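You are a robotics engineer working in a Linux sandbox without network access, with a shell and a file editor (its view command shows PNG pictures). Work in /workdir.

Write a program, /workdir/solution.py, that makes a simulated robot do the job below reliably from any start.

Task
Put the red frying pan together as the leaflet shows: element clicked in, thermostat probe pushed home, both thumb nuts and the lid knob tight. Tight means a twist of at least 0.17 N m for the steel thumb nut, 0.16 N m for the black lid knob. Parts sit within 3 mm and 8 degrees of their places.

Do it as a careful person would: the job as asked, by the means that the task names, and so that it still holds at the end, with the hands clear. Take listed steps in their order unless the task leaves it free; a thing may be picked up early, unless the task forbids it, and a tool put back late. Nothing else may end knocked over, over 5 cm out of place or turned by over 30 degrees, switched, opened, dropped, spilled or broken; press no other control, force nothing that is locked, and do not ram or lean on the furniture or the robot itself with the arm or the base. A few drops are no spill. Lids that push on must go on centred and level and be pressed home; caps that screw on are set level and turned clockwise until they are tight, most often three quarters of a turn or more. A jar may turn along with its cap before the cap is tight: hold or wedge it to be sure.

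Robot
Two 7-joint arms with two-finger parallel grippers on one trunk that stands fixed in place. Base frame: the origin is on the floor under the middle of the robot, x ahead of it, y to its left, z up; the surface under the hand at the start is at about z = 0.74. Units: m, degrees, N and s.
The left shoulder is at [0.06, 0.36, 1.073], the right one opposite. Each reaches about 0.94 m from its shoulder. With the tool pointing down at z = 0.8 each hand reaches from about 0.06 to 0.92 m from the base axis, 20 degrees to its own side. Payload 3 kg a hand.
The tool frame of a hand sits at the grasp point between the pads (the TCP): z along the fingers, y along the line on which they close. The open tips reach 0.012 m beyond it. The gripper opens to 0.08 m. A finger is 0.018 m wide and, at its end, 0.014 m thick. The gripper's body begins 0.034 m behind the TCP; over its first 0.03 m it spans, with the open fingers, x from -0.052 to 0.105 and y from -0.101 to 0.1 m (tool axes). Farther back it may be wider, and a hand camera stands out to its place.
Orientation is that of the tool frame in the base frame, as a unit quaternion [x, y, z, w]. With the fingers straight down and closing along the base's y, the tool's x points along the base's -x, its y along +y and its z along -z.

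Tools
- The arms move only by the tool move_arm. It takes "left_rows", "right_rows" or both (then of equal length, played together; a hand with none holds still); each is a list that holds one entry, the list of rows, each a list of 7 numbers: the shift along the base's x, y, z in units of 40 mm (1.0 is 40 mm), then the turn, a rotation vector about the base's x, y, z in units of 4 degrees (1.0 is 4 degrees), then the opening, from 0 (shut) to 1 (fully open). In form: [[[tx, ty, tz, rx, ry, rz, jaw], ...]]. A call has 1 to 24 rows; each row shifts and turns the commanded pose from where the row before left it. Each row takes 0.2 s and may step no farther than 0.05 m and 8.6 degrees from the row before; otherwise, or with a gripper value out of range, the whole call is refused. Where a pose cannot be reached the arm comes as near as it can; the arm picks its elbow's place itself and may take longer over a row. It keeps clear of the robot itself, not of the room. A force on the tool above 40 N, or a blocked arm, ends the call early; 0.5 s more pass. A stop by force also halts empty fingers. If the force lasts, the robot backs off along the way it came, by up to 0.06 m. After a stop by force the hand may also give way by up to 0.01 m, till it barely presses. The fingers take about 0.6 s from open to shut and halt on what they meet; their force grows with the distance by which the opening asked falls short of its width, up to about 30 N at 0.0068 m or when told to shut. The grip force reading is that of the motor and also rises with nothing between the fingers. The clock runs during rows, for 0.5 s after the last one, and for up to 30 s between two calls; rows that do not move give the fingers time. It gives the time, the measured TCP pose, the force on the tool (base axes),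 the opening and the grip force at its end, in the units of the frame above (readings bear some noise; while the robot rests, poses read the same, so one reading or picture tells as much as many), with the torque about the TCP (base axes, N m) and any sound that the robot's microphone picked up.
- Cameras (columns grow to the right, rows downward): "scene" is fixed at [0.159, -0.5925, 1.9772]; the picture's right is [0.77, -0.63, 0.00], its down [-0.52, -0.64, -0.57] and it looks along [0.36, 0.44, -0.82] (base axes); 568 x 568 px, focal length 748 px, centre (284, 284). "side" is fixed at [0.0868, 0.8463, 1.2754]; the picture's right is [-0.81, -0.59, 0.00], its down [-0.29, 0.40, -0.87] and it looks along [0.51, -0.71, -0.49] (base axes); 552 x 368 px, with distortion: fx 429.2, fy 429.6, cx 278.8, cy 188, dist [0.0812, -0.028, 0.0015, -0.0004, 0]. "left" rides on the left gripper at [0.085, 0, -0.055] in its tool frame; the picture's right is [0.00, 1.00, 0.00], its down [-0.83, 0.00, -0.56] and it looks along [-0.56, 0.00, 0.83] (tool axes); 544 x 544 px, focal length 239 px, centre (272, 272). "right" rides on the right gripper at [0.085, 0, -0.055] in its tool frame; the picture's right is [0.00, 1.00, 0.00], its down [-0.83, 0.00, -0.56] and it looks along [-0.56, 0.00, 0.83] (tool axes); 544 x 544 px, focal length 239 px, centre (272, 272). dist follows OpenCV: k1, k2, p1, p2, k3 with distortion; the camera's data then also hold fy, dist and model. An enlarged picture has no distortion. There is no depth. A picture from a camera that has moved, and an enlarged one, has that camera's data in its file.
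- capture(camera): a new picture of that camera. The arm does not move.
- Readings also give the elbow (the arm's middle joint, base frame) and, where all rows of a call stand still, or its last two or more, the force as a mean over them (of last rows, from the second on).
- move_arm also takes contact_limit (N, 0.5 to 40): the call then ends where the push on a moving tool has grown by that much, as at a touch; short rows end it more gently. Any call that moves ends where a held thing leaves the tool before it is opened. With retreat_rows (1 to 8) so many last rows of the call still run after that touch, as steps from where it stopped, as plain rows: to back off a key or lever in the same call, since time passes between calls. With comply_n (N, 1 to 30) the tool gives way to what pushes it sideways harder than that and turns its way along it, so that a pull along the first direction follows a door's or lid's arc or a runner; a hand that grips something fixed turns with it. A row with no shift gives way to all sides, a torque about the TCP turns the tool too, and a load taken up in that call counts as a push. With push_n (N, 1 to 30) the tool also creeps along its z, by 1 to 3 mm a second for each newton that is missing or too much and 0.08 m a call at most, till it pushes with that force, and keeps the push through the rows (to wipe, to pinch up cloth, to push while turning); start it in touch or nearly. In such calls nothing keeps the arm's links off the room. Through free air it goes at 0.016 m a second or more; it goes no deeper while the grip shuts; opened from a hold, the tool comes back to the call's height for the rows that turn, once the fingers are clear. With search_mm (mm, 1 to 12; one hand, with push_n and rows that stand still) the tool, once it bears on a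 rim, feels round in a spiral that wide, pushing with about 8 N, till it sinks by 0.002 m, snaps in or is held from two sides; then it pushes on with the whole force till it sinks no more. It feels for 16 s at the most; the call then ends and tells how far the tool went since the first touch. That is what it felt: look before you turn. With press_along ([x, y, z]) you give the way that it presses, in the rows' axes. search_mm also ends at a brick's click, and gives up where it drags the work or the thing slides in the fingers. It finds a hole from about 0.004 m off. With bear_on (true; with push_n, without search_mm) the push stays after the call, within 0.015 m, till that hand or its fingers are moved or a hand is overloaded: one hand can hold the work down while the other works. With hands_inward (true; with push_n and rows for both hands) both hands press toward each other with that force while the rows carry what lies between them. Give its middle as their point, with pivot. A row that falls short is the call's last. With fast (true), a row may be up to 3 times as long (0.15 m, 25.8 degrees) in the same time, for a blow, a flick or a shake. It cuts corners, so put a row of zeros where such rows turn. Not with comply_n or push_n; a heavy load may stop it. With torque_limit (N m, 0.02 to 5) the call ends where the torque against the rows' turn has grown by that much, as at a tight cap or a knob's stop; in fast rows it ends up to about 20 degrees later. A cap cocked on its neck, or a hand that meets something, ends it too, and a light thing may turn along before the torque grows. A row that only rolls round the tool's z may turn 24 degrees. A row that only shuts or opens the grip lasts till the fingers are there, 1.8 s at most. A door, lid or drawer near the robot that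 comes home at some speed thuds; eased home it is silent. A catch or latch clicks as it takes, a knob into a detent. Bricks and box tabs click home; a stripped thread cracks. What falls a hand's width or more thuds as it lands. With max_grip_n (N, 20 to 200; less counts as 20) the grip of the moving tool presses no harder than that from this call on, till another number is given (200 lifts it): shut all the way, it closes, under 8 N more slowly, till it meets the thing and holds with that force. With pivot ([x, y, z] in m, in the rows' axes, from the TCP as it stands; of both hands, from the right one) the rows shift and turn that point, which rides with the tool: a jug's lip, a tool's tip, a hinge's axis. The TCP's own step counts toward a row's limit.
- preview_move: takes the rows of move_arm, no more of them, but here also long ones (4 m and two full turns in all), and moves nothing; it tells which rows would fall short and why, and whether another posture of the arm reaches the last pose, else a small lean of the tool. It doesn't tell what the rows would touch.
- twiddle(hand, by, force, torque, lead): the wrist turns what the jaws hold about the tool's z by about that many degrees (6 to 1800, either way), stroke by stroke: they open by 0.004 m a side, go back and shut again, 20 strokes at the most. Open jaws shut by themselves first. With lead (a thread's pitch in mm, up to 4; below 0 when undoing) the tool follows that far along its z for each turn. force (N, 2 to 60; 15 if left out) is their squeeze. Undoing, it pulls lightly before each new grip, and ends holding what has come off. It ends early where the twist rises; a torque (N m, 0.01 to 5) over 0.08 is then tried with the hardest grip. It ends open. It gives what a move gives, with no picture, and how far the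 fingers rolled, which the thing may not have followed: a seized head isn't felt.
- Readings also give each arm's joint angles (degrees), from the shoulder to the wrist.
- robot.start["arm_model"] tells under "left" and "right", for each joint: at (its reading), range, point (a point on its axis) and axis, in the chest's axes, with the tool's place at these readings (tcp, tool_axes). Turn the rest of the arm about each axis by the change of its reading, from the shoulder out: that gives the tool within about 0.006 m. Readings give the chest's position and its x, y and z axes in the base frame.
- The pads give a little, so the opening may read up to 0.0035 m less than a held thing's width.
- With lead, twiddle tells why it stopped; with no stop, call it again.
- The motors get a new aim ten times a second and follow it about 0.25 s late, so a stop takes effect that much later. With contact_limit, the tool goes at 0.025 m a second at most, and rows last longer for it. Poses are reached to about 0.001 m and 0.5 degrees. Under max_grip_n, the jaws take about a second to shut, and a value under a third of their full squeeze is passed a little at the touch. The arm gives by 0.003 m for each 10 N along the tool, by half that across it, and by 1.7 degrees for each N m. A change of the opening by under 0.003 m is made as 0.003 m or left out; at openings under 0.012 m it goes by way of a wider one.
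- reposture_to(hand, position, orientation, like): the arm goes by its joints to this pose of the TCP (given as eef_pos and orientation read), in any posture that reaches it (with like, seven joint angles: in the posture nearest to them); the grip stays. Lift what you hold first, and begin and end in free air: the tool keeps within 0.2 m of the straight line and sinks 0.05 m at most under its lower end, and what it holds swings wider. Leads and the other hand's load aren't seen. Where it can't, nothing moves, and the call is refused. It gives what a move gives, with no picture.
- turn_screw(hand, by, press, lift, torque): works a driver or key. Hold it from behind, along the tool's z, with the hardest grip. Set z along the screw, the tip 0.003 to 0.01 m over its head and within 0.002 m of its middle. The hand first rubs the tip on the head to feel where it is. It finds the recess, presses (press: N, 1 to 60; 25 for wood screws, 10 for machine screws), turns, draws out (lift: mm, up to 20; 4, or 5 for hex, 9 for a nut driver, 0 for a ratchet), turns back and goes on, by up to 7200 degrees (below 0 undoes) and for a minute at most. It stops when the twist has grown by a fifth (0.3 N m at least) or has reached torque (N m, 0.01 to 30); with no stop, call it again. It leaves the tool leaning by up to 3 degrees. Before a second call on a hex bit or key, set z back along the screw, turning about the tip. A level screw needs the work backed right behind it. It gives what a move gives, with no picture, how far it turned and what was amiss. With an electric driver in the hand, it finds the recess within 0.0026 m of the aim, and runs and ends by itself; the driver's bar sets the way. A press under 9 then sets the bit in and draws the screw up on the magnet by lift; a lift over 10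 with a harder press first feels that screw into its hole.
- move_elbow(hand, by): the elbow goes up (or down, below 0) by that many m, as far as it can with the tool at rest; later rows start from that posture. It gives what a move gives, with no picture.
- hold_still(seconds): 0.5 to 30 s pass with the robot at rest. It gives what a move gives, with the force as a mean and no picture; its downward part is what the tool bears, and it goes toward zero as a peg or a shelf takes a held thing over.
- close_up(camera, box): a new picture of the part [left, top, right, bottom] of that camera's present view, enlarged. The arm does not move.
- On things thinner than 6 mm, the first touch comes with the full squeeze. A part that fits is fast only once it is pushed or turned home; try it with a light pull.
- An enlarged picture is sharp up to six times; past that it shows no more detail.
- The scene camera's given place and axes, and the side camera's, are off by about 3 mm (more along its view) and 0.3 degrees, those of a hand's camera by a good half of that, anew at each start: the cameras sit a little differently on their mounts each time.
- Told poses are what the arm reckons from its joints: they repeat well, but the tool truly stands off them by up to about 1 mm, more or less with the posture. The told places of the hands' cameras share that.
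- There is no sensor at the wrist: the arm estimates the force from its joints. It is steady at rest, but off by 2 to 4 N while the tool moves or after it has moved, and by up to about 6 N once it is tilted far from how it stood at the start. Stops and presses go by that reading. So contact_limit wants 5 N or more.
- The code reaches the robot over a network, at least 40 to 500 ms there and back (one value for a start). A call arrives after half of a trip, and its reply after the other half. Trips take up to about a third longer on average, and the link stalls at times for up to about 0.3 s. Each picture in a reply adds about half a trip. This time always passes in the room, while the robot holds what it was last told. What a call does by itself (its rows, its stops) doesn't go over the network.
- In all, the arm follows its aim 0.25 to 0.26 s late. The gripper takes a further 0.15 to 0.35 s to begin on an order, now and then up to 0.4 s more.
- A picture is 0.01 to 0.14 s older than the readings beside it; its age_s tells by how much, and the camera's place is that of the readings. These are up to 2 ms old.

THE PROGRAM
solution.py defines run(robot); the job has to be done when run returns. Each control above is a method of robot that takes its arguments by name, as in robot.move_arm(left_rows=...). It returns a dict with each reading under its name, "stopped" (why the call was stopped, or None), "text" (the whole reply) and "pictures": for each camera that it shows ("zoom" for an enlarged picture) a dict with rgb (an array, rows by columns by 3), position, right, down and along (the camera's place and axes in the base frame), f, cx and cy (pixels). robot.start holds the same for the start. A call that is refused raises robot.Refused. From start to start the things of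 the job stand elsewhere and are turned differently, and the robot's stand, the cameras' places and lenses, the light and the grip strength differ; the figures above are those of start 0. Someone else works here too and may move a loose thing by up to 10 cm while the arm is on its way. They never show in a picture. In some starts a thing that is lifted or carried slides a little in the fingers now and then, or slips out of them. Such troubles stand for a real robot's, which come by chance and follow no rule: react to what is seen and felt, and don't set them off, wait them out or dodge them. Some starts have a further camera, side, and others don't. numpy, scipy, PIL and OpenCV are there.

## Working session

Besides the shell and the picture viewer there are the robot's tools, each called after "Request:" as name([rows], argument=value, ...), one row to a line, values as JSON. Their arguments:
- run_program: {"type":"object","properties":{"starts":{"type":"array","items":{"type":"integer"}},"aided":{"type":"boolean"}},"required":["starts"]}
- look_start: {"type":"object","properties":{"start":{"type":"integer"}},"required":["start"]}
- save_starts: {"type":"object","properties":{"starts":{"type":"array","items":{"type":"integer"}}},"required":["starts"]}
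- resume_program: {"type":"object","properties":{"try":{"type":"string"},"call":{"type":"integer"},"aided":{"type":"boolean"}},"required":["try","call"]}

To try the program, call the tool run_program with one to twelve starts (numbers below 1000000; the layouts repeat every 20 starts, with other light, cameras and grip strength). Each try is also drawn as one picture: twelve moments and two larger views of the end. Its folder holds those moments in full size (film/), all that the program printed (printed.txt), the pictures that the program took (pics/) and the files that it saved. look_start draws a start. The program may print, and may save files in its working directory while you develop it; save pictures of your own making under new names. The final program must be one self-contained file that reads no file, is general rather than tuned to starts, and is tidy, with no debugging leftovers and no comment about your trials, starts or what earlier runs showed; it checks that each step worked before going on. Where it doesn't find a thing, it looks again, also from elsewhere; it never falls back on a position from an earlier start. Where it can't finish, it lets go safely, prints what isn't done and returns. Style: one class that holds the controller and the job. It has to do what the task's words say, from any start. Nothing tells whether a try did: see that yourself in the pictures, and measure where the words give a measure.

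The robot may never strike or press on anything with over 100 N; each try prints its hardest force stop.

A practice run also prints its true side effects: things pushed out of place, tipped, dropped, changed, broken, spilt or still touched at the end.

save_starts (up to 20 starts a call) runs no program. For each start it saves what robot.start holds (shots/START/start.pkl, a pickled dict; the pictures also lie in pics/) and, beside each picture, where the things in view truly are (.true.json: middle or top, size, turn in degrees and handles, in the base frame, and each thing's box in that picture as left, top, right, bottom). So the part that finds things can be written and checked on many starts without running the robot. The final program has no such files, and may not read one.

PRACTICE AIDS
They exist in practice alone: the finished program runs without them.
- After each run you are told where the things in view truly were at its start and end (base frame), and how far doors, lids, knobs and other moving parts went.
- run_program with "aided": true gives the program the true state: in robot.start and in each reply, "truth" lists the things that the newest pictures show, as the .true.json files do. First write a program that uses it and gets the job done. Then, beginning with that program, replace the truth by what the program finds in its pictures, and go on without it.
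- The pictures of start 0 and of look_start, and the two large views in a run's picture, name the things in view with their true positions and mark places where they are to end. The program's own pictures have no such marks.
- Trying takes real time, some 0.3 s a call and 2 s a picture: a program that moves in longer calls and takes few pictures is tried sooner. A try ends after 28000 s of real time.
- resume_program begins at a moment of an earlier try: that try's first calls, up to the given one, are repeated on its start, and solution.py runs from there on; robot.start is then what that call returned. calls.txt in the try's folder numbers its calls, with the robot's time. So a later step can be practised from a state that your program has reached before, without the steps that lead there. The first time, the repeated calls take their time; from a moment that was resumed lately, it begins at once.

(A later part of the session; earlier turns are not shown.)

```bash
cd /workdir; cat src/b_arm.py src/c_vision.py
```

```text
class PanAssembler:
    """The controller and the job."""

    def __init__(self, robot):
        self.robot = robot
        self.reading = robot.start
        self.sounds = []
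        self.jaw = {hand: self.opening(hand) for hand in HANDS}
        self.mount = {hand: CAMERA_MOUNT for hand in HANDS}
        self.chance = np.random.default_rng(0)
        self.hand = None  # the hand at work; the other one is parked
        self.things = []  # all that has been seen
        self.fitted = {}  # the stand and the parts that sit on it, by the name of their step
        self.load = None  # the thing in the fingers
        self.grip = None  # the grip by which it was taken
        self.held = None  # its pose in the tool frame
        self.balked = []  # hands and poses of the tool that they failed to reach
        self.planned_for = None  # the stand's pose when room was last made around it
        self.dragged = np.zeros(3)  # how far the hands have drawn the stand
        self.unsettled = False  # the hand still stands where a setback left it

    # ------------------------------------------------------------ moving the arms

    def tool(self, hand):
        pose = np.eye(4)
        pose[:3, :3] = Rotation.from_quat(self.reading[f"{hand}_orientation"]).as_matrix()
        pose[:3, 3] = 1000.0 * np.asarray(self.reading[f"{hand}_eef_pos"])
        return pose

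    def opening(self, hand):
        return 1000.0 * self.reading[f"{hand}_grip_width"]

    def command(self, name, **arguments):
        try:
            self.reading = getattr(self.robot, name)(**arguments)
        except self.robot.Refused as refusal:
            raise Setback(f"{name} was refused: {refusal}") from refusal
        if self.reading.get("heard"):
            self.sounds.append(self.reading["heard"])
        return self.reading

    @staticmethod
    def bearing(hand, pose):
        x, y, _ = pose[:3, 3] - SHOULDER[hand]
        return float(np.degrees(np.arctan2(y, x)))

    def wrist_turn(self, hand, pose):
        """How far the last joint stands from the middle of its range."""
        return wrap(yaw_of(pose) - self.bearing(hand, pose) + 45.0 * SIDE[hand])

    @staticmethod
    def wrist_place(hand, pose):
        """Where the wrist is, seen from the shoulder."""
        axis = pose[:3, 2]
        head = pose[:3, 3] - 207.0 * axis - SHOULDER[hand]
        return head - 88.0 * unit(head - (head @ axis) * axis)

    def posture(self, hand, pose):
        """The joint angles, roughly, for a pose of the tool with the elbow up and the arm untwisted."""
        wrist = self.wrist_place(hand, pose)
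        upper = np.degrees(np.arctan2(norm(wrist[:2]), wrist[2])) - corner_angle(UPPER_ARM, norm(wrist), FOREARM) - 14.6
        elbow = 206.7 - corner_angle(UPPER_ARM, FOREARM, norm(wrist))
        bend = 180.0 - upper - elbow - np.degrees(np.arcsin(pose[:2, 2] @ unit(wrist[:2])))
        return [-SIDE[hand] * self.bearing(hand, pose), float(upper), 0.0, elbow, 0.0, float(bend),
                SIDE[hand] * self.wrist_turn(hand, pose) - 45.0]

    def strain(self, hand, pose):
        """Grows as a pose of the tool leans or nears the arm's limits or the other arm; infinite beyond them."""
        wrist, turn, lean = self.wrist_place(hand, pose), abs(self.wrist_turn(hand, pose)), tilt_of(pose @ DOWN)
        head = apply(pose, (0.0, 0.0, -150.0))[:2] * (1.0, -1.0)
        from_other = min(norm(head - SHOULDER[hand][:2]) - 235.0, norm(head - PARKING[hand][:2, 3]) - 215.0)
        spare = min(708.0 - norm(wrist), np.hypot(norm(wrist[:2]), max(0.0, wrist[2])) - 195.0, 0.4 * from_other)
        if spare < 0.0 or turn > 166.0 or lean > 92.0:
            return np.inf
        straight = max(0.0, 1.0 - self.posture(hand, pose)[5] / 18.0) * (0.3 + lean / 6.0)
        return (max(0.0, 1.0 - spare / 40.0) + 0.7 * (turn / 130.0) ** 4 + max(0.0, turn / 10.0 - 13.5) ** 2
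                + straight + (lean / 60.0) ** 2)

    def balks(self, hand, tool):
        """Grows with the times that the hand has failed to reach this pose of the tool, or one near it."""
        return sum(1.0 + 3.0 * (norm((tool - pose)[:2, 3]) < 15.0 and norm(rotation_between(tool, pose)) < 12.0)
                   for other, pose in self.balked if other == hand and norm((tool - pose)[:2, 3]) < 90.0)

    def untwist(self, hand):
        """Lifts the hand by its joints into the plain posture: upright, and at a comfortable reach."""
        tool = self.tool(hand)
        reach = tool[:2, 3] - SHOULDER[hand][:2]
        place = SHOULDER[hand][:2] + unit(reach) * np.clip(norm(reach), 330.0, 680.0)
        yaw = yaw_of(tool) - self.wrist_turn(hand, tool) + np.clip(self.wrist_turn(hand, tool), -140.0, 140.0)
        goal = frame(*place, np.clip(tool[2, 3] + 40.0, 1020.0, 1120.0), yaw) @ DOWN
        try:
            self.command("reposture_to", hand=hand, position=(goal[:3, 3] / 1000.0).tolist(),
                         orientation=Rotation.from_matrix(goal[:3, :3]).as_quat().tolist(), like=self.posture(hand, goal))
        except Setback:
            self.move(hand, goal, stride=20.0)

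    def twisted(self, hand):
        joints = self.reading[f"{hand}_joint angles"]
        return abs(joints[2]) > 85.0 or abs(joints[4]) > 110.0

    def between(self, hand, start, end, stride, turn=8.0):
        """Poses along the straight line, with the wrist turning the way that its range allows."""
        spin = (self.wrist_turn(hand, end) + self.bearing(hand, end)
                - self.wrist_turn(hand, start) - self.bearing(hand, start))
        lean = rotation_between(frame(yaw=spin) @ start, end)
        shift = end[:3, 3] - start[:3, 3]
        count = max(1, int(np.ceil(max(norm(shift) / stride, (abs(spin) + norm(lean)) / turn))))
        poses = []
        for share in np.arange(1, count + 1) / count:
            pose = frame(yaw=(share - 1.0) * spin) @ turned(share * lean) @ frame(yaw=spin) @ start
            pose[:3, 3] = start[:3, 3] + share * shift
            poses.append(pose)
        return poses

    def row(self, hand, start, end):
        return [*((end - start)[:3, 3] / 40.0).tolist(), *(rotation_between(start, end) / 4.0).tolist(),
                float(np.clip(self.jaw[hand] / FULL_OPENING, 0.0, 1.0))]

    def still(self, hand, count):
        return [self.row(hand, DOWN, DOWN)] * count

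    def play(self, hand, rows, **options):
        """Runs the rows, in as many calls as they need. True if nothing stopped them."""
        for first in range(0, len(rows), 24):
            if self.command("move_arm", **{f"{hand}_rows": [rows[first:first + 24]]}, **options)["stopped"]:
                return False
        return True

    def move(self, hand, *waypoints, stride=35.0, rest=1, **options):
        poses = [self.tool(hand)]
        for waypoint in waypoints:
            poses += self.between(hand, poses[-1], waypoint, stride)
        rows = [self.row(hand, start, end) for start, end in zip(poses, poses[1:])]
        return self.play(hand, rows + self.still(hand, rest), **options)

    def go(self, hand, *waypoints, stride=35.0, tolerance=3.0):
        """Moves through free air and makes sure of the last pose."""
        goal = waypoints[-1]
        for _ in range(3):
            if not self.move(hand, *waypoints, stride=stride, rest=2):
                raise Setback(f"the {hand} hand was stopped on its way")
            off, turn = norm((self.tool(hand) - goal)[:3, 3]), norm(rotation_between(self.tool(hand), goal))
            if (off < tolerance and turn < 0.5 + tolerance) or off > 15.0:
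                break
            waypoints = [goal]
        if off > 3.0 or turn > 3.5:
            self.balked.append((hand, goal))
            raise Setback(f"the {hand} hand fell short")

    def press(self, hand, newtons, along=(0.0, 0.0, -1.0), rows=8, **options):
        return self.play(hand, self.still(hand, rows), push_n=newtons, press_along=list(along), **options)

    def set_jaw(self, hand, opening):
        self.jaw[hand] = opening
        self.play(hand, self.still(hand, 3))

    def close_on(self, hand, width):
        """Shuts the jaws in stages, so that they meet the thing gently. True if they hold that width."""
        rows = []
        for opening in (*np.arange(self.jaw[hand] - 8.0, width + 2.0, -8.0), width + 2.0, width - 1.5):
            if opening > 12.0:
                self.jaw[hand] = opening
                rows += self.still(hand, 1)
        self.jaw[hand] = 0.0
        return self.play(hand, rows + self.still(hand, 3)) and self.holds(hand, width)

    def holds(self, hand, width):
        return max(0.5 * width, width - 3.0) < self.opening(hand) < width + 3.0

    # ------------------------------------------------------------ pictures

    def make_view(self, hand, picture):
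        """A picture with its camera's calibrated pose and the pose of the tool that took it."""
        told = np.eye(4)
        axes = np.array([picture["right"], picture["down"], picture["along"]], float).T
        told[:3, :3] = Rotation.from_matrix(axes).as_matrix()
        told[:3, 3] = 1000.0 * np.asarray(picture["position"])
        tool = told @ inverse(CAMERA_MOUNT)
        rgb = np.asarray(picture["rgb"], np.float32)
        blur = 0.6 if picture["f"] < 1.5 * CAMERA_F else 1.0
        return SimpleNamespace(hand=hand, rgb=rgb, tone=cv2.GaussianBlur(np.sqrt(rgb + 4.0), (0, 0), blur),
                               tool=tool, camera=tool @ self.mount[hand], opening=self.opening(hand), screens=[],
                               f=picture["f"], centre=np.array([picture["cx"], picture["cy"]]) - 0.5, size=len(rgb))

    def capture(self, hand):
        return self.make_view(hand, self.robot.capture(camera=hand)["pictures"][hand])

    def close_up(self, hand, point, radius):
        """A picture of a ball around the point, enlarged if that gains anything."""
        local = apply(inverse(self.tool(hand) @ self.mount[hand]), point)
        local[2] = max(local[2], 20.0)
        middle = CAMERA_SIZE / 2 + CAMERA_F * local[:2] / local[2]
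        size = int(np.clip(2.1 * radius * CAMERA_F * norm(local) / local[2] ** 2, 92, CAMERA_SIZE))
        if size > 0.85 * CAMERA_SIZE:
            return self.capture(hand)
        left, top = (int(np.clip(value - size / 2, 0, CAMERA_SIZE - size)) for value in middle)
        reply = self.robot.close_up(camera=hand, box=[left, top, left + size, top + size])
        return self.make_view(hand, reply["pictures"]["zoom"])

    @staticmethod
    def project(view, points):
        local = apply(inverse(view.camera), points)
        return view.centre + view.f * local[..., :2] / np.maximum(local[..., 2:], 1.0)

    def visible(self, view, points):
        """Which points lie in the picture and are not behind the hand itself or one of the view's screens."""
        pixels = self.project(view, points)
        seen = ((pixels > 3) & (pixels < view.size - 4)).all(axis=-1)
        eye = self.mount[view.hand][:3, 3]
        rays = apply(inverse(view.tool), points) - eye
        seen &= rays[..., 2] > -0.29 * rays[..., 0]
        for x in (10.0, 0.0, -10.0):
            share = (x - eye[0]) / np.minimum(rays[..., 0], -1e-6)
            across = np.abs(eye[1] + share * rays[..., 1]) - view.opening / 2
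            depth = eye[2] + share * rays[..., 2]
            seen &= ~((share < 1.0) & (depth < 10.5) & (across > -2.0) & (across < 15.0 + np.maximum(0.0, -0.6 * depth)))
        for thing in view.screens:
            seen &= ~hides(thing, view.camera[:3, 3], points)
        return seen

    @staticmethod
    def sample(image, pixels):
        pixels = pixels.astype(np.float32)
        return cv2.remap(image, pixels[..., 0], pixels[..., 1], cv2.INTER_LINEAR, borderMode=cv2.BORDER_REPLICATE)

    # ------------------------------------------------------------ fitting a shape to a picture

    def edges_in_view(self, view, form, pose):
        """The shape's edges and silhouettes in the base frame as far as the view shows them, and how many it could."""
        groups, outlines = [form.edges], []
        for corners in form.solids:
            hull = ConvexHull(self.project(view, apply(pose, corners)))
            loop = corners[np.r_[hull.vertices[::-1], hull.vertices[-1]]]
            run = np.r_[0.0, np.cumsum(np.linalg.norm(np.diff(loop, axis=0), axis=1))]
            stops = np.arange(0.5, run[-1], max(1.5, run[-1] / 120))
            places = np.stack([np.interp(stops, run, loop[:, axis]) for axis in range(3)], axis=1)
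            directions = unit(np.diff(loop, axis=0))[np.searchsorted(run, stops) - 1]
            groups.append(np.c_[places, directions, np.tile([*form.outline, 0.0], (len(stops), 1))])
            outlines.append(hull.equations)
        for index, sides in enumerate(outlines, 1):
            for other in set(range(1, len(groups))) - {index}:
                pixels = self.project(view, apply(pose, groups[other][:, :3]))
                groups[other] = groups[other][(pixels @ sides[:, :2].T + sides[:, 2]).max(axis=1) > 2.0]
        edges, eye = np.vstack(groups), (inverse(pose) @ view.camera)[:3, 3]
        edges[:, :3] += edges[:, 9:] * unit(np.cross(edges[:, 3:6], eye - edges[:, :3]))
        for faces in form.faces:
            outside = faces[:, :3] @ eye + faces[:, 3] + 0.7
            closing = (eye - edges[:, :3]) @ faces[:, :3].T
            shares = outside / np.where(np.abs(closing) < 1e-9, 1e-9, closing)
            enters = np.where(closing > -1e-9, shares, -np.inf).max(axis=1)
            leaves = np.where(closing > -1e-9, np.inf, shares).min(axis=1)
            edges = edges[enters > np.minimum(leaves, 1.0)]
        if form.well:
            floor, radius, brim = form.well
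            at_brim = floor[:, :2] + (eye - floor[:, :3])[:, :2] * (brim - floor[:, 2:3]) / (eye[2] - floor[:, 2:3])
            edges = np.vstack([edges, floor[np.hypot(*at_brim.T) < radius - 1.0]])
        edges = moved(edges, pose)
        return edges[self.visible(view, edges[:, :3])], len(edges)

    def match_edges(self, view, edges, reach):
        """Searches across each edge. Gives its normal, the way to the step found, its strength and the pixel size."""
        rays = view.camera[:3, 3] - edges[:, :3]
        normals = unit(np.cross(edges[:, 3:6], rays))
        pixel = float(np.median(np.linalg.norm(rays, axis=1))) / view.f
        reach = max(reach, 1.5 * pixel)
        half = int(reach / (0.5 * pixel)) + 3
        offsets = 0.5 * pixel * np.arange(-half, half + 1)
        across = edges[:, None, :3] + offsets[:, None] * normals[:, None]
        profile = sum(self.sample(view.tone, self.project(view, across + slide * pixel * edges[:, None, 3:6]))
                      for slide in (-1.5, 0.0, 1.5)) / 3
        steps = profile[:, 4:] - profile[:, :-4]
        offsets = offsets[2:-2]
        strength = np.where(edges[:, 6:9].any(axis=1)[:, None], np.einsum("ijk,ik->ij", steps, edges[:, 6:9]),
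                            np.linalg.norm(steps, axis=2))
        before, at, after = strength[:, :-2], strength[:, 1:-1], strength[:, 2:]
        peaks = np.where((at >= before) & (at > after), np.maximum(at, 0.0), 0.0)
        best = (peaks * np.exp(-0.7 * (offsets[1:-1] / reach) ** 2)).argmax(axis=1)
        pick = np.arange(len(edges)), best
        bend = np.minimum(before[pick] - 2 * at[pick] + after[pick], -1e-6)
        ways = offsets[best + 1] + 0.5 * pixel * np.clip(0.5 * (before[pick] - after[pick]) / bend, -0.5, 0.5)
        return normals, ways, peaks[pick], pixel

    def fit(self, views, form, expected, reach, spread, anchor=None, start=None):
        """Moves the shape, from start or else from where it is expected, until its edges lie on those of the pictures.

        spread says how far it may be off along and about the axes of anchor, a level frame at its middle
        if none is given. Of several views each may see it a little nearer or farther and, as the arm isn't
        exact, each but the last a little to the side.
        Gives the pose and the share of the edges that the least favourable picture bears out.
        """
        pose, middle = expected if start is None else start, apply(expected, form.middle)
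        anchor = frame(*middle) if anchor is None else anchor
        axes = anchor[:3, :3].T
        doubt = np.block([[axes, np.cross(anchor[:3, 3] - middle, axes)], [np.zeros((3, 3)), axes]])
        doubt = np.vstack([doubt / np.r_[spread[:3], np.radians(spread[3:])][:, None],
                           np.r_[0.0, 0.0, 0.0, expected[:3, 2]] * (0.0 if form.period else 1000.0)])
        slips, blocks = np.zeros((len(views), 3)), [doubt.T @ doubt]
        for view in views:
            ray = (view.camera[:3, 3] - middle) * 0.3 / form.radius * (len(views) > 1)
            blocks.append(inverse(np.outer(ray, ray) + np.eye(3) * (0.01 if view is views[-1] else ARM_ERROR) ** 2))
        prior = block_diag(*blocks)
        support = 0.0
        for window in (reach, *np.geomspace(reach, 0.5, 2 + int(2.0 * np.log(2.0 * reach)))):
            pivot, tables, due = apply(pose, form.middle), [], []
            for view, slip, own in zip(views, slips, np.eye(len(views))):
                edges, total = self.edges_in_view(view, form, shifted(pose, slip))
                if len(edges) > 0.2 * total:
                    normals, ways, strength, pixel = self.match_edges(view, edges, window)
                    tables.append(np.c_[normals, np.cross(edges[:, :3] - pivot, normals), np.kron(own, normals), ways,
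                                        strength, np.full(len(edges), pixel), np.full(len(edges), len(due))])
                    due.append(max(len(edges), 0.35 * total))
            if not tables:
                return expected, 0.0
            table = np.vstack(tables)
            rows, (ways, strength, pixel, source) = table[:, :-4], table[:, -4:].T
            trust = np.clip(strength / 1.2, 0.0, 1.0) * 40.0 / len(rows) / np.maximum(0.5 * pixel, 0.15 * window) ** 2
            drift = np.r_[pivot - middle, np.radians(rotation_between(expected, pose)), slips.ravel()]
            change = np.zeros(len(drift))
            for width in (0.8, 0.5, 0.3, 0.3):
                weights = trust / (1.0 + ((ways - rows @ change) / np.maximum(width * window, 0.6 * pixel)) ** 2) ** 2
                change = np.linalg.solve(rows.T @ (weights[:, None] * rows) + prior,
                                         rows.T @ (weights * ways) - prior @ drift)
            pose = frame(*(pivot + change[:3])) @ turned(np.degrees(change[3:6])) @ frame(*-pivot) @ pose
            slips += change[6:].reshape(-1, 3)
            agree = (np.abs(ways - rows @ change) < np.maximum(0.8 * pixel, 0.4)) & (strength > 0.45)
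            support = (np.bincount(source.astype(int), agree) / due).min()
        return pose, support

    def best_fit(self, views, name, expected, spread, anchor=None, trials=20):
        """The best of several fits that start at poses about the expected one, and its support."""
        form, best, most = SHAPES[name], expected, 0.0
        anchor = frame(*apply(expected, form.middle)) if anchor is None else anchor
        for trial in range(trials):
            draw = self.chance.normal(0.0, np.minimum(spread, (3.5, 3.5, 6.0, 10.0, 10.0, 2.0))) * (trial > 0)
            start = anchor @ frame(*draw[:3]) @ turned(draw[3:]) @ inverse(anchor) @ expected
            for reach in (5.0, 2.0):
                start, support = self.fit(views, form, expected, reach, spread, anchor, start)
            if support > most:
                best, most = start, support
            if most > max(0.88 - 0.02 * trial, form.least + 0.1):
                break
        return best, most

    def calibrate(self, hand):
        """Finds where the camera really sits on its mount from the seams of the open finger pads."""
        pads = [PAD_EDGES * [1, -1, 1, -1, 1, -1, 1, 1, 1, 1], PAD_EDGES]
        self.mount[hand] = CAMERA_MOUNT
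        views = [self.close_up(hand, apply(self.tool(hand), pad[:, :3].mean(axis=0)), 17.0) for pad in pads]
        found = []
        for view, pad in zip(views, pads):
            view.camera = CAMERA_MOUNT
            pixels = self.project(view, pad[:, :3])
            normals = unit(np.cross(pad[:, 3:6], CAMERA_MOUNT[:3, 3] - pad[:, :3]))
            across = 2.0 * unit(self.project(view, pad[:, :3] + 0.1 * normals) - pixels)
            slides = np.mgrid[-90:91:2, -90:91:2].reshape(2, -1).T
            grey, places = view.tone.mean(axis=2), pixels + slides[:, None]
            steps = self.sample(grey, places + across) - self.sample(grey, places - across)
            slide = slides[np.clip(steps, -1.0, 1.0).sum(axis=1).argmax()]
            depth = apply(inverse(CAMERA_MOUNT), pad[:, :3])[:, 2:]
            rough = pad.copy()
            rough[:, :3] += (slide * depth / view.f) @ CAMERA_MOUNT[:3, :2].T
            normals, ways, strength, _ = self.match_edges(view, rough, 0.5)
            seen = rough[:, :3] + ways[:, None] * normals
            normals = unit(np.cross(pad[:, 3:6], CAMERA_MOUNT[:3, 3] - seen))
            found.append(np.c_[normals, np.cross(pad[:, :3], normals), ((seen - pad[:, :3]) * normals).sum(axis=1),
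                               np.clip(strength, 0.0, 1.0)])
        found = np.vstack(found)
        rows, ways, trust = found[:, :6], found[:, 6], found[:, 7] * 20.0 / len(found) / 0.08 ** 2
        prior = np.diag(np.r_[3.0, 3.0, 3.0, np.radians([0.12, 0.12, 0.12])] ** -2.0)
        change = np.zeros(6)
        for width in (20.0, 1.0, 0.3, 0.15, 0.1):
            weights = trust / (1.0 + ((ways - rows @ change) / width) ** 2)
            change = np.linalg.solve(rows.T @ (weights[:, None] * rows) + prior, rows.T @ (weights * ways))
        if np.median(np.abs(ways - rows @ change)) > 0.15:
            return False
        self.mount[hand] = inverse(frame(*change[:3]) @ turned(np.degrees(change[3:]))) @ CAMERA_MOUNT
        return True

    # ------------------------------------------------------------ searching a picture

    @staticmethod
    def channels(view):
        """Pictures of how dark, red, pale, warm, cold and light each pixel is, against the view's usual light."""
        rgb = cv2.GaussianBlur(view.rgb, (0, 0), 0.6) + 8.0
        red, green, blue = np.moveaxis(rgb, 2, 0)
        usual = np.percentile(red[:int(0.6 * len(red))], 60)
        warmth = np.log(red / blue)
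        wood = np.percentile(warmth[:int(0.6 * len(red))], 85)
        dark = np.clip((0.68 - red / usual) / 0.12, -1.0, 1.0)
        return {"dark": dark,
                "red": np.clip((red - 2 * green + blue) / (red + green + blue) / 0.1 - 1.0, -1.0, 1.0),
                "pale": np.clip((0.62 * wood - warmth) / 0.12, -1.0, 1.0) * (red > 0.6 * usual),
                "warm": np.clip(warmth / 0.25, -1.0, 3.0),
                "cold": np.maximum(dark, np.clip((0.15 * wood - warmth) / 0.12, -1.0, 1.0)),
                "light": np.log(green / usual) / 0.4,
                "edge": view.tone}

    def plan_view(self, view, image, channel, xs, ys, z):
        """The channel as it lies on a level plane; edges come as the cosine and sine of twice their direction."""
        points = np.stack([*np.meshgrid(xs, ys), np.full((len(ys), len(xs)), z)], axis=-1)
        seen = self.visible(view, points)
        flat = self.sample(image, self.project(view, points))
        if channel != "edge":
            return [(flat * seen).astype(np.float32)]
        scale = 0.25 * 2.0 / (xs[1] - xs[0])
        along_x, along_y = (cv2.Sobel(flat, -1, dx, 1 - dx, scale=scale) for dx in (1, 0))
        xx, yy, xy = ((a * b).sum(axis=2) for a, b in ((along_x, along_x), (along_y, along_y), (along_x, along_y)))
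        size = (xx + yy + 0.6) / np.maximum(seen, 1e-6)
        return [cv2.GaussianBlur((part / size).astype(np.float32), (0, 0), 0.6) for part in (yy - xx, -2 * xy)]

    @staticmethod
    def correlate(maps, samples, grid, half):
        """The mean of a plan view under the samples for every shift of them; for edges, how well they line up."""
        cells = np.clip(np.round(samples[:, :2] / grid).astype(int) + half, 0, 2 * half)
        factors, score = [1.0], 0.0
        if len(maps) == 2:
            doubled = 2 * np.arctan2(samples[:, 4], samples[:, 3])
            factors = [np.cos(doubled), np.sin(doubled)]
        for flat, factor in zip(maps, factors):
            kernel = np.zeros((2 * half + 1, 2 * half + 1), np.float32)
            np.add.at(kernel, (cells[:, 1], cells[:, 0]), factor / len(samples))
            score = score + cv2.filter2D(flat, -1, kernel, borderType=cv2.BORDER_CONSTANT)
        return score[half:-half, half:-half]

    def candidates(self, view, form, floor, area, count):
        """The best places for the shape within area = (x0, x1, y0, y1), standing at the height floor."""
        grid = form.grid
        half = int((form.radius + norm(form.middle[:2]) + 10.0) / grid) + 1
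        xs, ys = (np.arange(low - half * grid, high + half * grid, grid) for low, high in (area[:2], area[2:]))
        channels = self.channels(view)
        layers = [(self.plan_view(view, channels[channel], channel, xs, ys, floor + samples[0, 2]), weight, samples)
                  for channel, weight, samples in form.sketch]
        best, best_yaw, found = -9.0, 0.0, []
        for yaw in form.yaws:
            turn = frame(yaw=yaw)
            score = sum(weight * self.correlate(maps, moved(samples, turn) if len(maps) == 2 else apply(turn, samples[:, :3]),
                                                grid, half) for maps, weight, samples in layers)
            best_yaw, best = np.where(score > best, yaw, best_yaw), np.maximum(best, score)
        for _ in range(count):
            row, column = np.unravel_index(best.argmax(), best.shape)
            found.append((float(best[row, column]), frame(xs[column + half], ys[row + half], floor, best_yaw[row, column])))
            cv2.circle(best, (int(column), int(row)), int(0.9 * form.radius / grid), -9.0, -1)
        return found

    def strays(self, view, radius, floor, around, known):
        """Places near around at which edges of all directions meet that none of the known things accounts for."""
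        xs, ys = (middle + np.arange(-170.0, 171.0, 2.0) for middle in around[:2])
        points = np.stack([*np.meshgrid(xs, ys), np.full((len(ys), len(xs)), floor + 8.0)], axis=-1)
        taken = np.zeros(points.shape[:2], np.uint8)
        for thing in known:
            taken |= hides(thing, view.camera[:3, 3], points) | (distance(thing.kind, apply(inverse(thing.pose), points)) < 0)
        free = 1 - cv2.dilate(taken, np.ones((5, 5), np.uint8))
        cosine, sine = (part * free for part in self.plan_view(view, view.tone, "edge", xs, ys, floor + 8.0))
        cosine, sine, amount = (cv2.GaussianBlur(part, (0, 0), 0.3 * radius)
                                for part in (cosine, sine, np.hypot(cosine, sine)))
        score = amount - np.hypot(cosine, sine)
        while score.max() > 0.02:
            row, column = np.unravel_index(score.argmax(), score.shape)
            yield points[row, column]
            cv2.circle(score, (int(column), int(row)), int(0.6 * radius + 4.0), 0.0, -1)

    def tumbled_candidates(self, view, form, place, floor):
        """For each attitude, the best pose of the shape on that floor with its middle near the place."""
        grid, eye, centre = form.grid, view.camera[:3, 3], np.r_[place[:2], floor + 12.0]
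        half, reach = int((1.2 * form.radius + 10.0) / grid), int((0.5 * form.radius + 10.0) / grid)
        offsets = grid * np.arange(-half - reach, half + reach + 1)
        maps = self.plan_view(view, view.tone, "edge", centre[0] + offsets, centre[1] + offsets, centre[2])
        for attitude in attitudes(form):
            pose = frame(*place[:2], floor) @ resting(form, attitude)
            edges, total = self.edges_in_view(view, form, pose)
            if len(edges) > 0.4 * total:
                tails, heads = (eye + (points - eye) * (centre[2] - eye[2]) / (points[:, 2:] - eye[2])
                                for points in (edges[:, :3], edges[:, :3] + edges[:, 3:6]))
                score = self.correlate(maps, np.c_[tails - centre, heads - tails], grid, half)
                row, column = np.unravel_index(score.argmax(), score.shape)
                yield float(score[row, column]), shifted(pose, (offsets[column + half], offsets[row + half], 0.0))
```

```bash
cd /workdir; cat src/d_plan.py
```

```text
    # ------------------------------------------------------------ finding things

    def all_of(self, kind):
        return [thing for thing in self.things if thing.kind == kind]

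    def others(self, *left_out):
        return [thing for thing in self.things if not any(thing is other for other in (self.load, *left_out))]

    def floor_at(self, place):
        """The height on which a loose thing lies there: a tray's floor or the table."""
        on_tray = any((np.abs(apply(inverse(tray.pose), place)[:2]) < (135.0, 175.0)).all()
                      for tray in self.all_of("tray"))
        return TABLE + TRAY_FLOOR * on_tray

    def guesses(self, view, kind, count, known, floor, around):
        """Poses at which the view seems to show a thing of this kind; near the place around, if that is given."""
        form, eye = SHAPES[kind], view.camera[:3, 3]
        area = (eye[0] - 150.0, eye[0] + 220.0 + form.radius, eye[1] - 270.0, eye[1] + 270.0)
        if around is not None:
            area = (around[0] - 140.0, around[0] + 140.0, around[1] - 140.0, around[1] + 140.0)
        for score, pose in self.candidates(view, form, floor or TABLE + 2.0, area, count + 4):
            middle = apply(pose, form.middle)
            if score > 0.2 and not any(covers(thing, eye, middle) for thing in known):
                pose[2, 3] = floor or self.floor_at(middle)
                for yaw in range(0, 360 if form.period == 360.0 and kind in PARTS else 1, 90):
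                    guess, support = self.fit([view], form, pose @ frame(yaw=yaw), 8.0, LEVEL)
                    if support > form.least - 0.12:
                        yield guess

    def find(self, views, kind, count, known, floor=None, around=None):
        """Up to count poses of things of this kind, other than the known things, that the views agree on."""
        form, sightings, poses = SHAPES[kind], [], []
        for guess in (pose for view in views for pose in self.guesses(view, kind, count, known, floor, around)):
            middle = apply(guess, form.middle)
            clear = [view for view in views if self.visible(view, middle)
                     and not any(covers(thing, view.camera[:3, 3], middle) for thing in known)]
            supports = np.array([self.fit([view], form, guess, 4.0, LEVEL)[1] for view in clear])
            if supports.any() and np.percentile(supports, 70) > form.least:
                witnesses = [view for view, support in zip(clear, supports) if support > form.least]
                sightings.append(((supports - form.least + 0.2).clip(-0.1).sum(), guess, witnesses))
        for _, guess, witnesses in sorted(sightings, key=lambda sighting: -sighting[0]):
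            if len(poses) < count and all(norm((guess - pose)[:2, 3]) > form.radius for pose in poses):
                for reach in (6.0, 3.0):
                    guess, _ = self.fit(witnesses, form, guess, reach, LEVEL)
                poses.append(frame(*guess[:2, 3], floor or self.floor_at(apply(guess, form.middle)), yaw_of(guess)))
        return poses

    def survey(self, shift):
        """Pictures of the whole work place from high up."""
        views = []
        for hand in sorted(HANDS, key=lambda hand: hand != self.hand):
            self.use(hand)
            self.jaw[hand] = FULL_OPENING
            for x, y in SURVEY_PLACES[hand]:
                self.travel(hand, frame(x + shift[0], y + shift[1], 1085.0) @ DOWN)
                views.append(self.capture(hand))
        return views

    def take_stock(self):
        wanted = {"tray": 2, "stand": 1, "leaflet": 1, **{kind: part.count for kind, part in PARTS.items()}}
        for shift in SURVEY_SHIFTS:
            views = self.survey(shift)
            for kind, count in wanted.items():
                count -= len(self.all_of(kind))
                if count:
                    self.things += [new_thing(kind, pose) for pose in self.find(views, kind, count, self.things)]
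            missing = [kind for kind, count in wanted.items() if len(self.all_of(kind)) < count]
            if not missing:
                break
        if set(missing) - {"tray", "leaflet"}:
            raise Setback(f"not found: {', '.join(missing)}")
        self.fitted["stand"] = self.all_of("stand")[0]
        for thing in self.things:
            if thing.kind not in PARTS:
                thing.pose[2, 3] = TABLE

    def on_stand(self, place):
        return norm((place - self.fitted["stand"].pose[:3, 3])[:2]) < 165.0

    def floors_at(self, place):
        """The heights on which a part that fell at this place may lie."""
        if norm((place - self.fitted["stand"].pose[:3, 3])[:2]) > 85.0:
            return [self.floor_at(place)]
        if "lid" in self.fitted or "pan" in self.fitted:
            return [self.fitted["lid"].pose[2, 3] + 18.0 if "lid" in self.fitted else self.fitted["pan"].pose[2, 3] + 4.0]
        return [TABLE + 32.0, TABLE + 50.0]

    def find_attitude(self, views, kind, place):
        """The pose, in any attitude, at which the views best show a part near the place, and its support."""
        name = ALL_ROUND[kind]
        found = [entry for floor in self.floors_at(place)
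                 for entry in self.tumbled_candidates(views[0], SHAPES[name], place, floor)]
        fits = [self.fit(views, SHAPES[name], pose, 6.0, TILTED)
                for _, pose in sorted(found, key=lambda entry: -entry[0])[:80]]
        fits = [self.best_fit(views, name, pose, TILTED, trials=4)
                for pose, _ in sorted(fits, key=lambda entry: -entry[1])[:10]]
        pose, support = max(fits, key=lambda entry: entry[1], default=(np.eye(4), 0.0))
        gap = min((floor + resting(SHAPES[name], pose)[2, 3] - pose[2, 3] for floor in self.floors_at(place)), key=abs)
        if abs(gap) < 5.0:
            pose, _ = self.best_fit(views, name, raised(pose, gap), LYING, trials=4)
        return (pose @ NUT_REVERSED if kind == "nut" and pose[2, 2] < 0.0 else pose), support

    def sightings(self, thing):
        """Poses at which a thing that isn't where it was may be, from a look close by and then everywhere."""
        kind, form = thing.kind, SHAPES[thing.kind]
        place, known = apply(thing.pose, form.middle), self.others(thing)
        is_fitted = any(thing is other for other in self.fitted.values())
        apart = self.others(thing, *(other for other in self.fitted.values() if other.kind != kind))
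        searches = [(thing.pose[2, 3], apart)] if is_fitted else [(None, known)]
        if not is_fitted and self.on_stand(place):
            floors = {*self.floors_at(self.fitted["stand"].pose[:3, 3]), thing.pose[2, 3]}
            searches += [(floor, apart) for floor in sorted(floors) if floor > TABLE + 10.0]
        hand = self.nearest_hand(place)
        self.jaw[hand] = FULL_OPENING
        first = self.look_at(hand, place, 150.0, 0.0, thing)
        for shift in (None, *SURVEY_SHIFTS[:2]):
            views = self.survey(shift) if shift else [first]
            first.screens = []
            for floor, others in searches:
                yield from self.find(views, kind, 1, others, floor, None if shift else place)
            if not is_fitted:
                view = min(views, key=lambda view: norm((view.camera[:3, 3] - place)[:2]))
                for floor, others in searches[:2]:
                    for spot in islice(self.strays(view, form.radius, floor or TABLE, place, others), 2):
                        yield frame(*spot[:2], self.floors_at(spot)[0]) @ frame(*-form.middle[:2])

    def locate(self, thing):
        """The pose of a thing that isn't where it was; that of a loose part is borne out by a close look."""
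        kind, form = thing.kind, SHAPES[thing.kind]
        twins = [apply(other.pose, form.middle) for other in self.others(thing) if other.kind == kind]
        for guess in self.sightings(thing):
            if any(thing is other for other in self.fitted.values()):
                return guess
            with suppress(Setback):
                place = apply(guess, form.middle)
                views = self.look_twice(self.nearest_hand(place), kind, guess, 0.0, thing, 15.0)
                pose, support = self.best_fit(views, kind, guess, SETTLING)
                if support < 0.8:
                    other, more = self.find_attitude(views, kind, place)
                    if more > support + 0.05:
                        pose, support = other, more
                if support > CONFIRMED + 0.08 and all(norm(apply(pose, form.middle) - twin) > 12.0 for twin in twins):
                    return pose
        raise Setback(f"the {kind} is nowhere to be seen")

    def find_again(self):
        """Brings the things that were missed up to date. The parts on the stand move with it."""
        if any(thing.missed for thing in self.fitted.values()):
            guide = self.fitted.get("lid") or self.fitted.get("pan") or self.fitted["stand"]
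            self.realign(SHAPES[guide.kind], guide.pose, self.locate(guide), play=1.2 if guide.kind == "stand" else 180.0)
            for thing in self.fitted.values():
                thing.missed = False
        for thing in self.things:
            if thing.missed:
                thing.pose, thing.missed = self.locate(thing), False

    def nearest_hand(self, place):
        """Takes up the work with the hand that has the place in easy reach."""
        self.use(min(HANDS, key=lambda hand: norm((place - SHOULDER[hand])[:2]) - 120.0 * (hand == self.hand)))
        return self.hand

    def realign(self, form, expected, found, play=1.2):
        """Moves the stand and all on it as a mark on them was found to have moved; a turn within play doesn't count."""
        turn = wrap(yaw_of(found) - yaw_of(expected))
        before, after = (apply(pose, form.middle)[:2] for pose in (expected, found))
        change = frame(*after, yaw=turn * (abs(turn) > play)) @ frame(*-before)
        for thing in self.fitted.values():
            thing.pose = change @ thing.pose

    def screens(self, tool, subject, middle, radius):
        """The things that may stand between the tool's camera and a ball on the subject. Glass hides nothing."""
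        near = [new_thing(thing.kind, thing.pose) for thing in self.others(subject)
                if norm(thing.pose[:2, 3] - middle[:2]) < SPAN[thing.kind] + radius + 100.0
                and thing.pose[2, 3] + HEIGHT[thing.kind] > subject.pose[2, 3] + 12.0]
        held = [new_thing(self.load.kind, tool @ self.held)] if self.load else []
        return [thing for thing in near + held if thing.kind != "lid"]

    def look(self, hand, middle, radius, subject):
        view = self.close_up(hand, middle, radius + 8.0)
        view.screens = self.screens(view.tool, subject, middle, radius)
        return view

    def look_at(self, hand, middle, radius, yaw, subject, eyes=()):
        """Takes a picture of a ball on the subject from a free place in reach, on another side than the given eyes."""
        points = middle + ring(0.6 * radius, 0.0)[:, :3]

        def blindness(tool):
            if self.headroom(hand, tool) < 15.0:
                return np.inf
            view = SimpleNamespace(hand=hand, tool=tool, camera=tool @ self.mount[hand], opening=self.jaw[hand],
                                   screens=self.screens(tool, subject, middle, radius), f=CAMERA_F, size=CAMERA_SIZE,
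                                   centre=np.full(2, CAMERA_SIZE / 2))
            return 4.0 * (1.0 - self.visible(view, points).mean())

        options = []
        for turn, ahead, aside, rise in product((0, -40, 40, -90, 90, 180), (10, 55, 100), (0, -70, 70), (0, 50)):
            height = max(150.0, 1.4 * radius + 60.0) + rise
            tool = frame(*middle, yaw + turn) @ frame(85.0 - ahead, aside, height - 55.0) @ DOWN
            ray = unit((tool @ CAMERA_MOUNT)[:3, 3] - middle)
            likeness = sum(max(0.0, 1.0 - norm(ray - unit(eye - middle)) / 0.5) for eye in eyes)
            cost = 2.0 * likeness + 2.0 * (1.0 - ray[2]) + abs(turn) / 100.0 + rise / 150.0
            options.append((cost + 0.3 * (self.strain(hand, tool) + self.balks(hand, tool)), tool))
        _, tool = cheapest(options, blindness)
        if tool is None:
            raise Setback(f"the {hand} hand has no view of the {subject.kind}")
        self.travel(hand, tool)
        return self.look(hand, middle, radius, subject)

    def look_twice(self, hand, name, pose, yaw, subject, margin=0.0):
        """Two pictures of a shape from different sides."""
        middle, radius = apply(pose, SHAPES[name].middle), SHAPES[name].radius + margin
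        first = self.look_at(hand, middle, radius, yaw, subject)
        return [first, self.look_at(hand, middle, radius, yaw, subject, [first.camera[:3, 3]])]

    def confirm(self, thing, views, name, expected, spread=LEVEL):
        """Measures a shape on the thing, which counts as missed if that fails.

        A whole part may turn out to be tilted, and the probe to lie the other way round.
        """
        whole = name == thing.kind and name in PARTS
        starts = [levelled(expected) if spread is LEVEL else expected]
        starts += [starts[0] @ frame(yaw=180.0)] * (name == "probe")
        pose, support = max((self.best_fit(views, name, start, spread) for start in starts), key=lambda fit: fit[1])
        if whole and tumbled(expected):
            tilted, more = self.best_fit(views, ALL_ROUND[name], expected, LYING)
            pose, support = (tilted, more) if more > support else (pose, support)
        elif whole and support < 0.8:
            tilted, more = self.best_fit(views, name, expected, TILTED)
            pose, support = (tilted, more) if more > support + 0.1 else (pose, support)
        thing.missed = support < CONFIRMED
        if thing.missed:
            raise Setback(f"the pictures don't show the {name} where it was expected")
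        return pose

    # ------------------------------------------------------------ planning

    @staticmethod
    def crowding(tool, opening, things):
        """Grows as the hand comes near the things; infinite where it would surely run into one."""
        def gap(slack):
            points, allowance = hand_points(opening - 2.0 * slack)
            points = apply(tool @ frame(z=-slack), points)
            return min(clearance(points, things, allowance), (points[:, 2] - allowance).min() - TABLE + 1.5)

        room = gap(0.0)
        if room < -3.0 or room < 0.0 and gap(2.5) < 0.0:
            return np.inf
        return 2.0 * max(0.0, 1.0 - room / 10.0) + 3.0 * max(0.0, -room)

    def best_turn(self, hand, kind, pose, grip, things, stations=(np.eye(4),)):
        """Of the turns that leave a part looking the same, the cost of the best to hold it at, and that turn."""
        def tools(turn):
            return [pose @ turn @ station @ grip.pose for station in stations]

        def hindrance(turn):
            return self.balks(hand, tools(turn)[0]) + max(self.crowding(tool, grip.opening, things) for tool in tools(turn))

        turns = [frame(yaw=yaw) for yaw in np.arange(0.0, 360.0, SHAPES[kind].period or 15.0)]
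        if tumbled(pose) and not SHAPES[kind].period:
            level = np.degrees(np.arctan2(pose[2, 1], pose[2, 0]))
            turns = [frame(yaw=level + yaw) for yaw in range(0, 360, 180 if tilt_of(pose) % 150.0 > 30.0 else 15)]
        if tumbled(pose) and kind == "nut":
            turns += [turn @ NUT_REVERSED for turn in turns]
        return cheapest([(max(self.strain(hand, tool) for tool in tools(turn)), turn) for turn in turns], hindrance)

    def route(self, kind, start, goal, things, stations=(np.eye(4),)):
        """The cost and choice of hand and grip to take a part from start and hold it at the stations about goal."""
        def complete(route):
            taking, route.take = self.best_turn(route.hand, kind, start, route.grip, things)
            if route.take is None:
                return np.inf
            putting, route.put = self.best_turn(route.hand, kind, goal, route.grip, things, stations)
            return taking + putting

        return cheapest([(grip.cost, SimpleNamespace(hand=hand, grip=grip))
                         for hand in HANDS for grip in PARTS[kind].grips], complete)

    def cost_of_taking(self, thing, things):
        return cheapest([(grip.cost, (hand, grip)) for hand in HANDS for grip in PARTS[thing.kind].grips],
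                        lambda way: self.best_turn(way[0], thing.kind, thing.pose, way[1], things)[0])[0]

    def turning_hand(self, kind, pose, things):
        """The cost and choice of hand and turn to screw a part down, with room for the wrist's strokes."""
        choices = [(*self.best_turn(hand, kind, pose, PARTS[kind].grips[0], things, SWEEP), hand) for hand in HANDS]
        cost, turn, hand = min(choices, key=lambda choice: choice[0] - 0.5 * (choice[2] == self.hand))
        return cost, None if turn is None else (hand, turn)

    def open_places(self):
        """Places on and between the trays, and the sides of that area."""
        corners = [apply(other.pose, footprint(other.kind))[:, :2] for other in self.things if other.kind != "leaflet"]
        hull = ConvexHull(np.vstack(corners))
        places = product(*(np.arange(low, high, 22.0) for low, high in zip(hull.min_bound, hull.max_bound)))
        return [(x, y, self.floor_at((x, y, 0.0))) for x, y in places if (hull.equations @ (x, y, 1.0)).max() < 0.0], hull

    def free_spot(self, thing, things, extra):
        """A free, level place near the thing for which extra(place) is low."""
        places, hull = self.open_places()

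        def cost(spot):
            points = apply(spot, footprint(thing.kind, 12.0))
            outside = (points[:, :2] @ hull.equations[:, :2].T + hull.equations[:, 2]).max()
            return np.inf if outside > 0.0 or clearance(points, things) < 0.0 else max(0.0, extra(spot) - 3.5)

        yaws = yaw_of(thing.pose) + np.arange(0.0, SHAPES[thing.kind].period or 1.0, 45.0)
        return cheapest([(0.008 * norm(place - thing.pose[:3, 3]), frame(*place, yaw))
                         for place in places for yaw in yaws], cost)[1]

    def side_route(self, kind, pose, things, grips):
        """The cost and choice of hand and grip to take a tumbled part so that it can be let go nearly upright."""
        def taking(route):
            cost, route.take = self.best_turn(route.hand, kind, pose, route.grip, things)
            return cost

        return cheapest([(grip.cost + grip.releases[0].cost, SimpleNamespace(hand=hand, grip=grip))
                         for hand in HANDS for grip in grips], taking)

    def righting(self, thing):
        """How to take a tumbled part, and the pose of the tool in which it is let go again.

        If that doesn't yet set it upright, it is left where the next turn has room.
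        """
        kind, things = thing.kind, self.others(thing)
        _, route = self.side_route(kind, thing.pose, things, side_grips(kind))
        if route is None:
            return None, None

        def effort(option):
            way, spot = option
            tool = spot @ way.tool
            cost = self.strain(route.hand, tool) + self.balks(route.hand, tool) + self.crowding(tool, route.grip.opening, things)
            if cost == np.inf or not tumbled(way.rest):
                return cost
            useful = [grip for grip in side_grips(kind) if tilt_of(grip.releases[0].rest) < tilt_of(way.rest) - 45.0]
            least = min((grip.cost + grip.releases[0].cost for grip in useful), default=0.0)
            return cost + np.clip(self.side_route(kind, spot @ way.rest, things, useful)[0] - least - 6.0, 0.0, 12.0)

        room = disc(0.0, SHAPES[kind].radius + 12.0, 0.0)[::7]
        places = [(clearance(room + place + (0.0, 0.0, 15.0), things), place) for place in self.open_places()[0][::2]
                  if clearance(room + place, things) > 0.0]
        options = [(way.cost + 0.004 * norm(place - thing.pose[:3, 3]) - 0.05 * free, (way, frame(*place, yaw)))
                   for way in route.grip.releases for free, place in places for yaw in range(0, 360, 30)]
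        _, choice = cheapest(options, effort, patience=400)
        return route, choice and choice[1] @ choice[0].tool

    def seat_of(self, step):
        return self.fitted[step.base].pose @ step.seat

    def hardship(self, stand_pose):
        """What the hardest step would cost with the stand there, or a little farther out."""
        whole, worst = assembled(shifted(stand_pose, (5.0, 0.0, 0.0))), 0.0
        fixed, built = [*self.all_of("tray"), *self.all_of("leaflet")], [whole["stand"]]
        for step in STEPS:
            part, goal, things = PARTS[step.kind], whole[step.name].pose, fixed + built
            if step.kind in SCREWS:
                cost = self.turning_hand(step.kind, goal, things)[0]
            else:
                cost = cheapest([(grip.cost, (hand, grip)) for hand in HANDS for grip in part.grips],
                                lambda way: self.best_turn(way[0], step.kind, goal, way[1], things, part.stations)[0])[0]
            if step.kind == "lid":
                cost += sum(10.0 for lid in self.all_of("lid") if clearance(apply(lid.pose, footprint("lid")), built) < 3.0)
            worst = max(worst, cost)
            if worst == np.inf:
                break
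            built.append(whole[step.name])
        return worst
```

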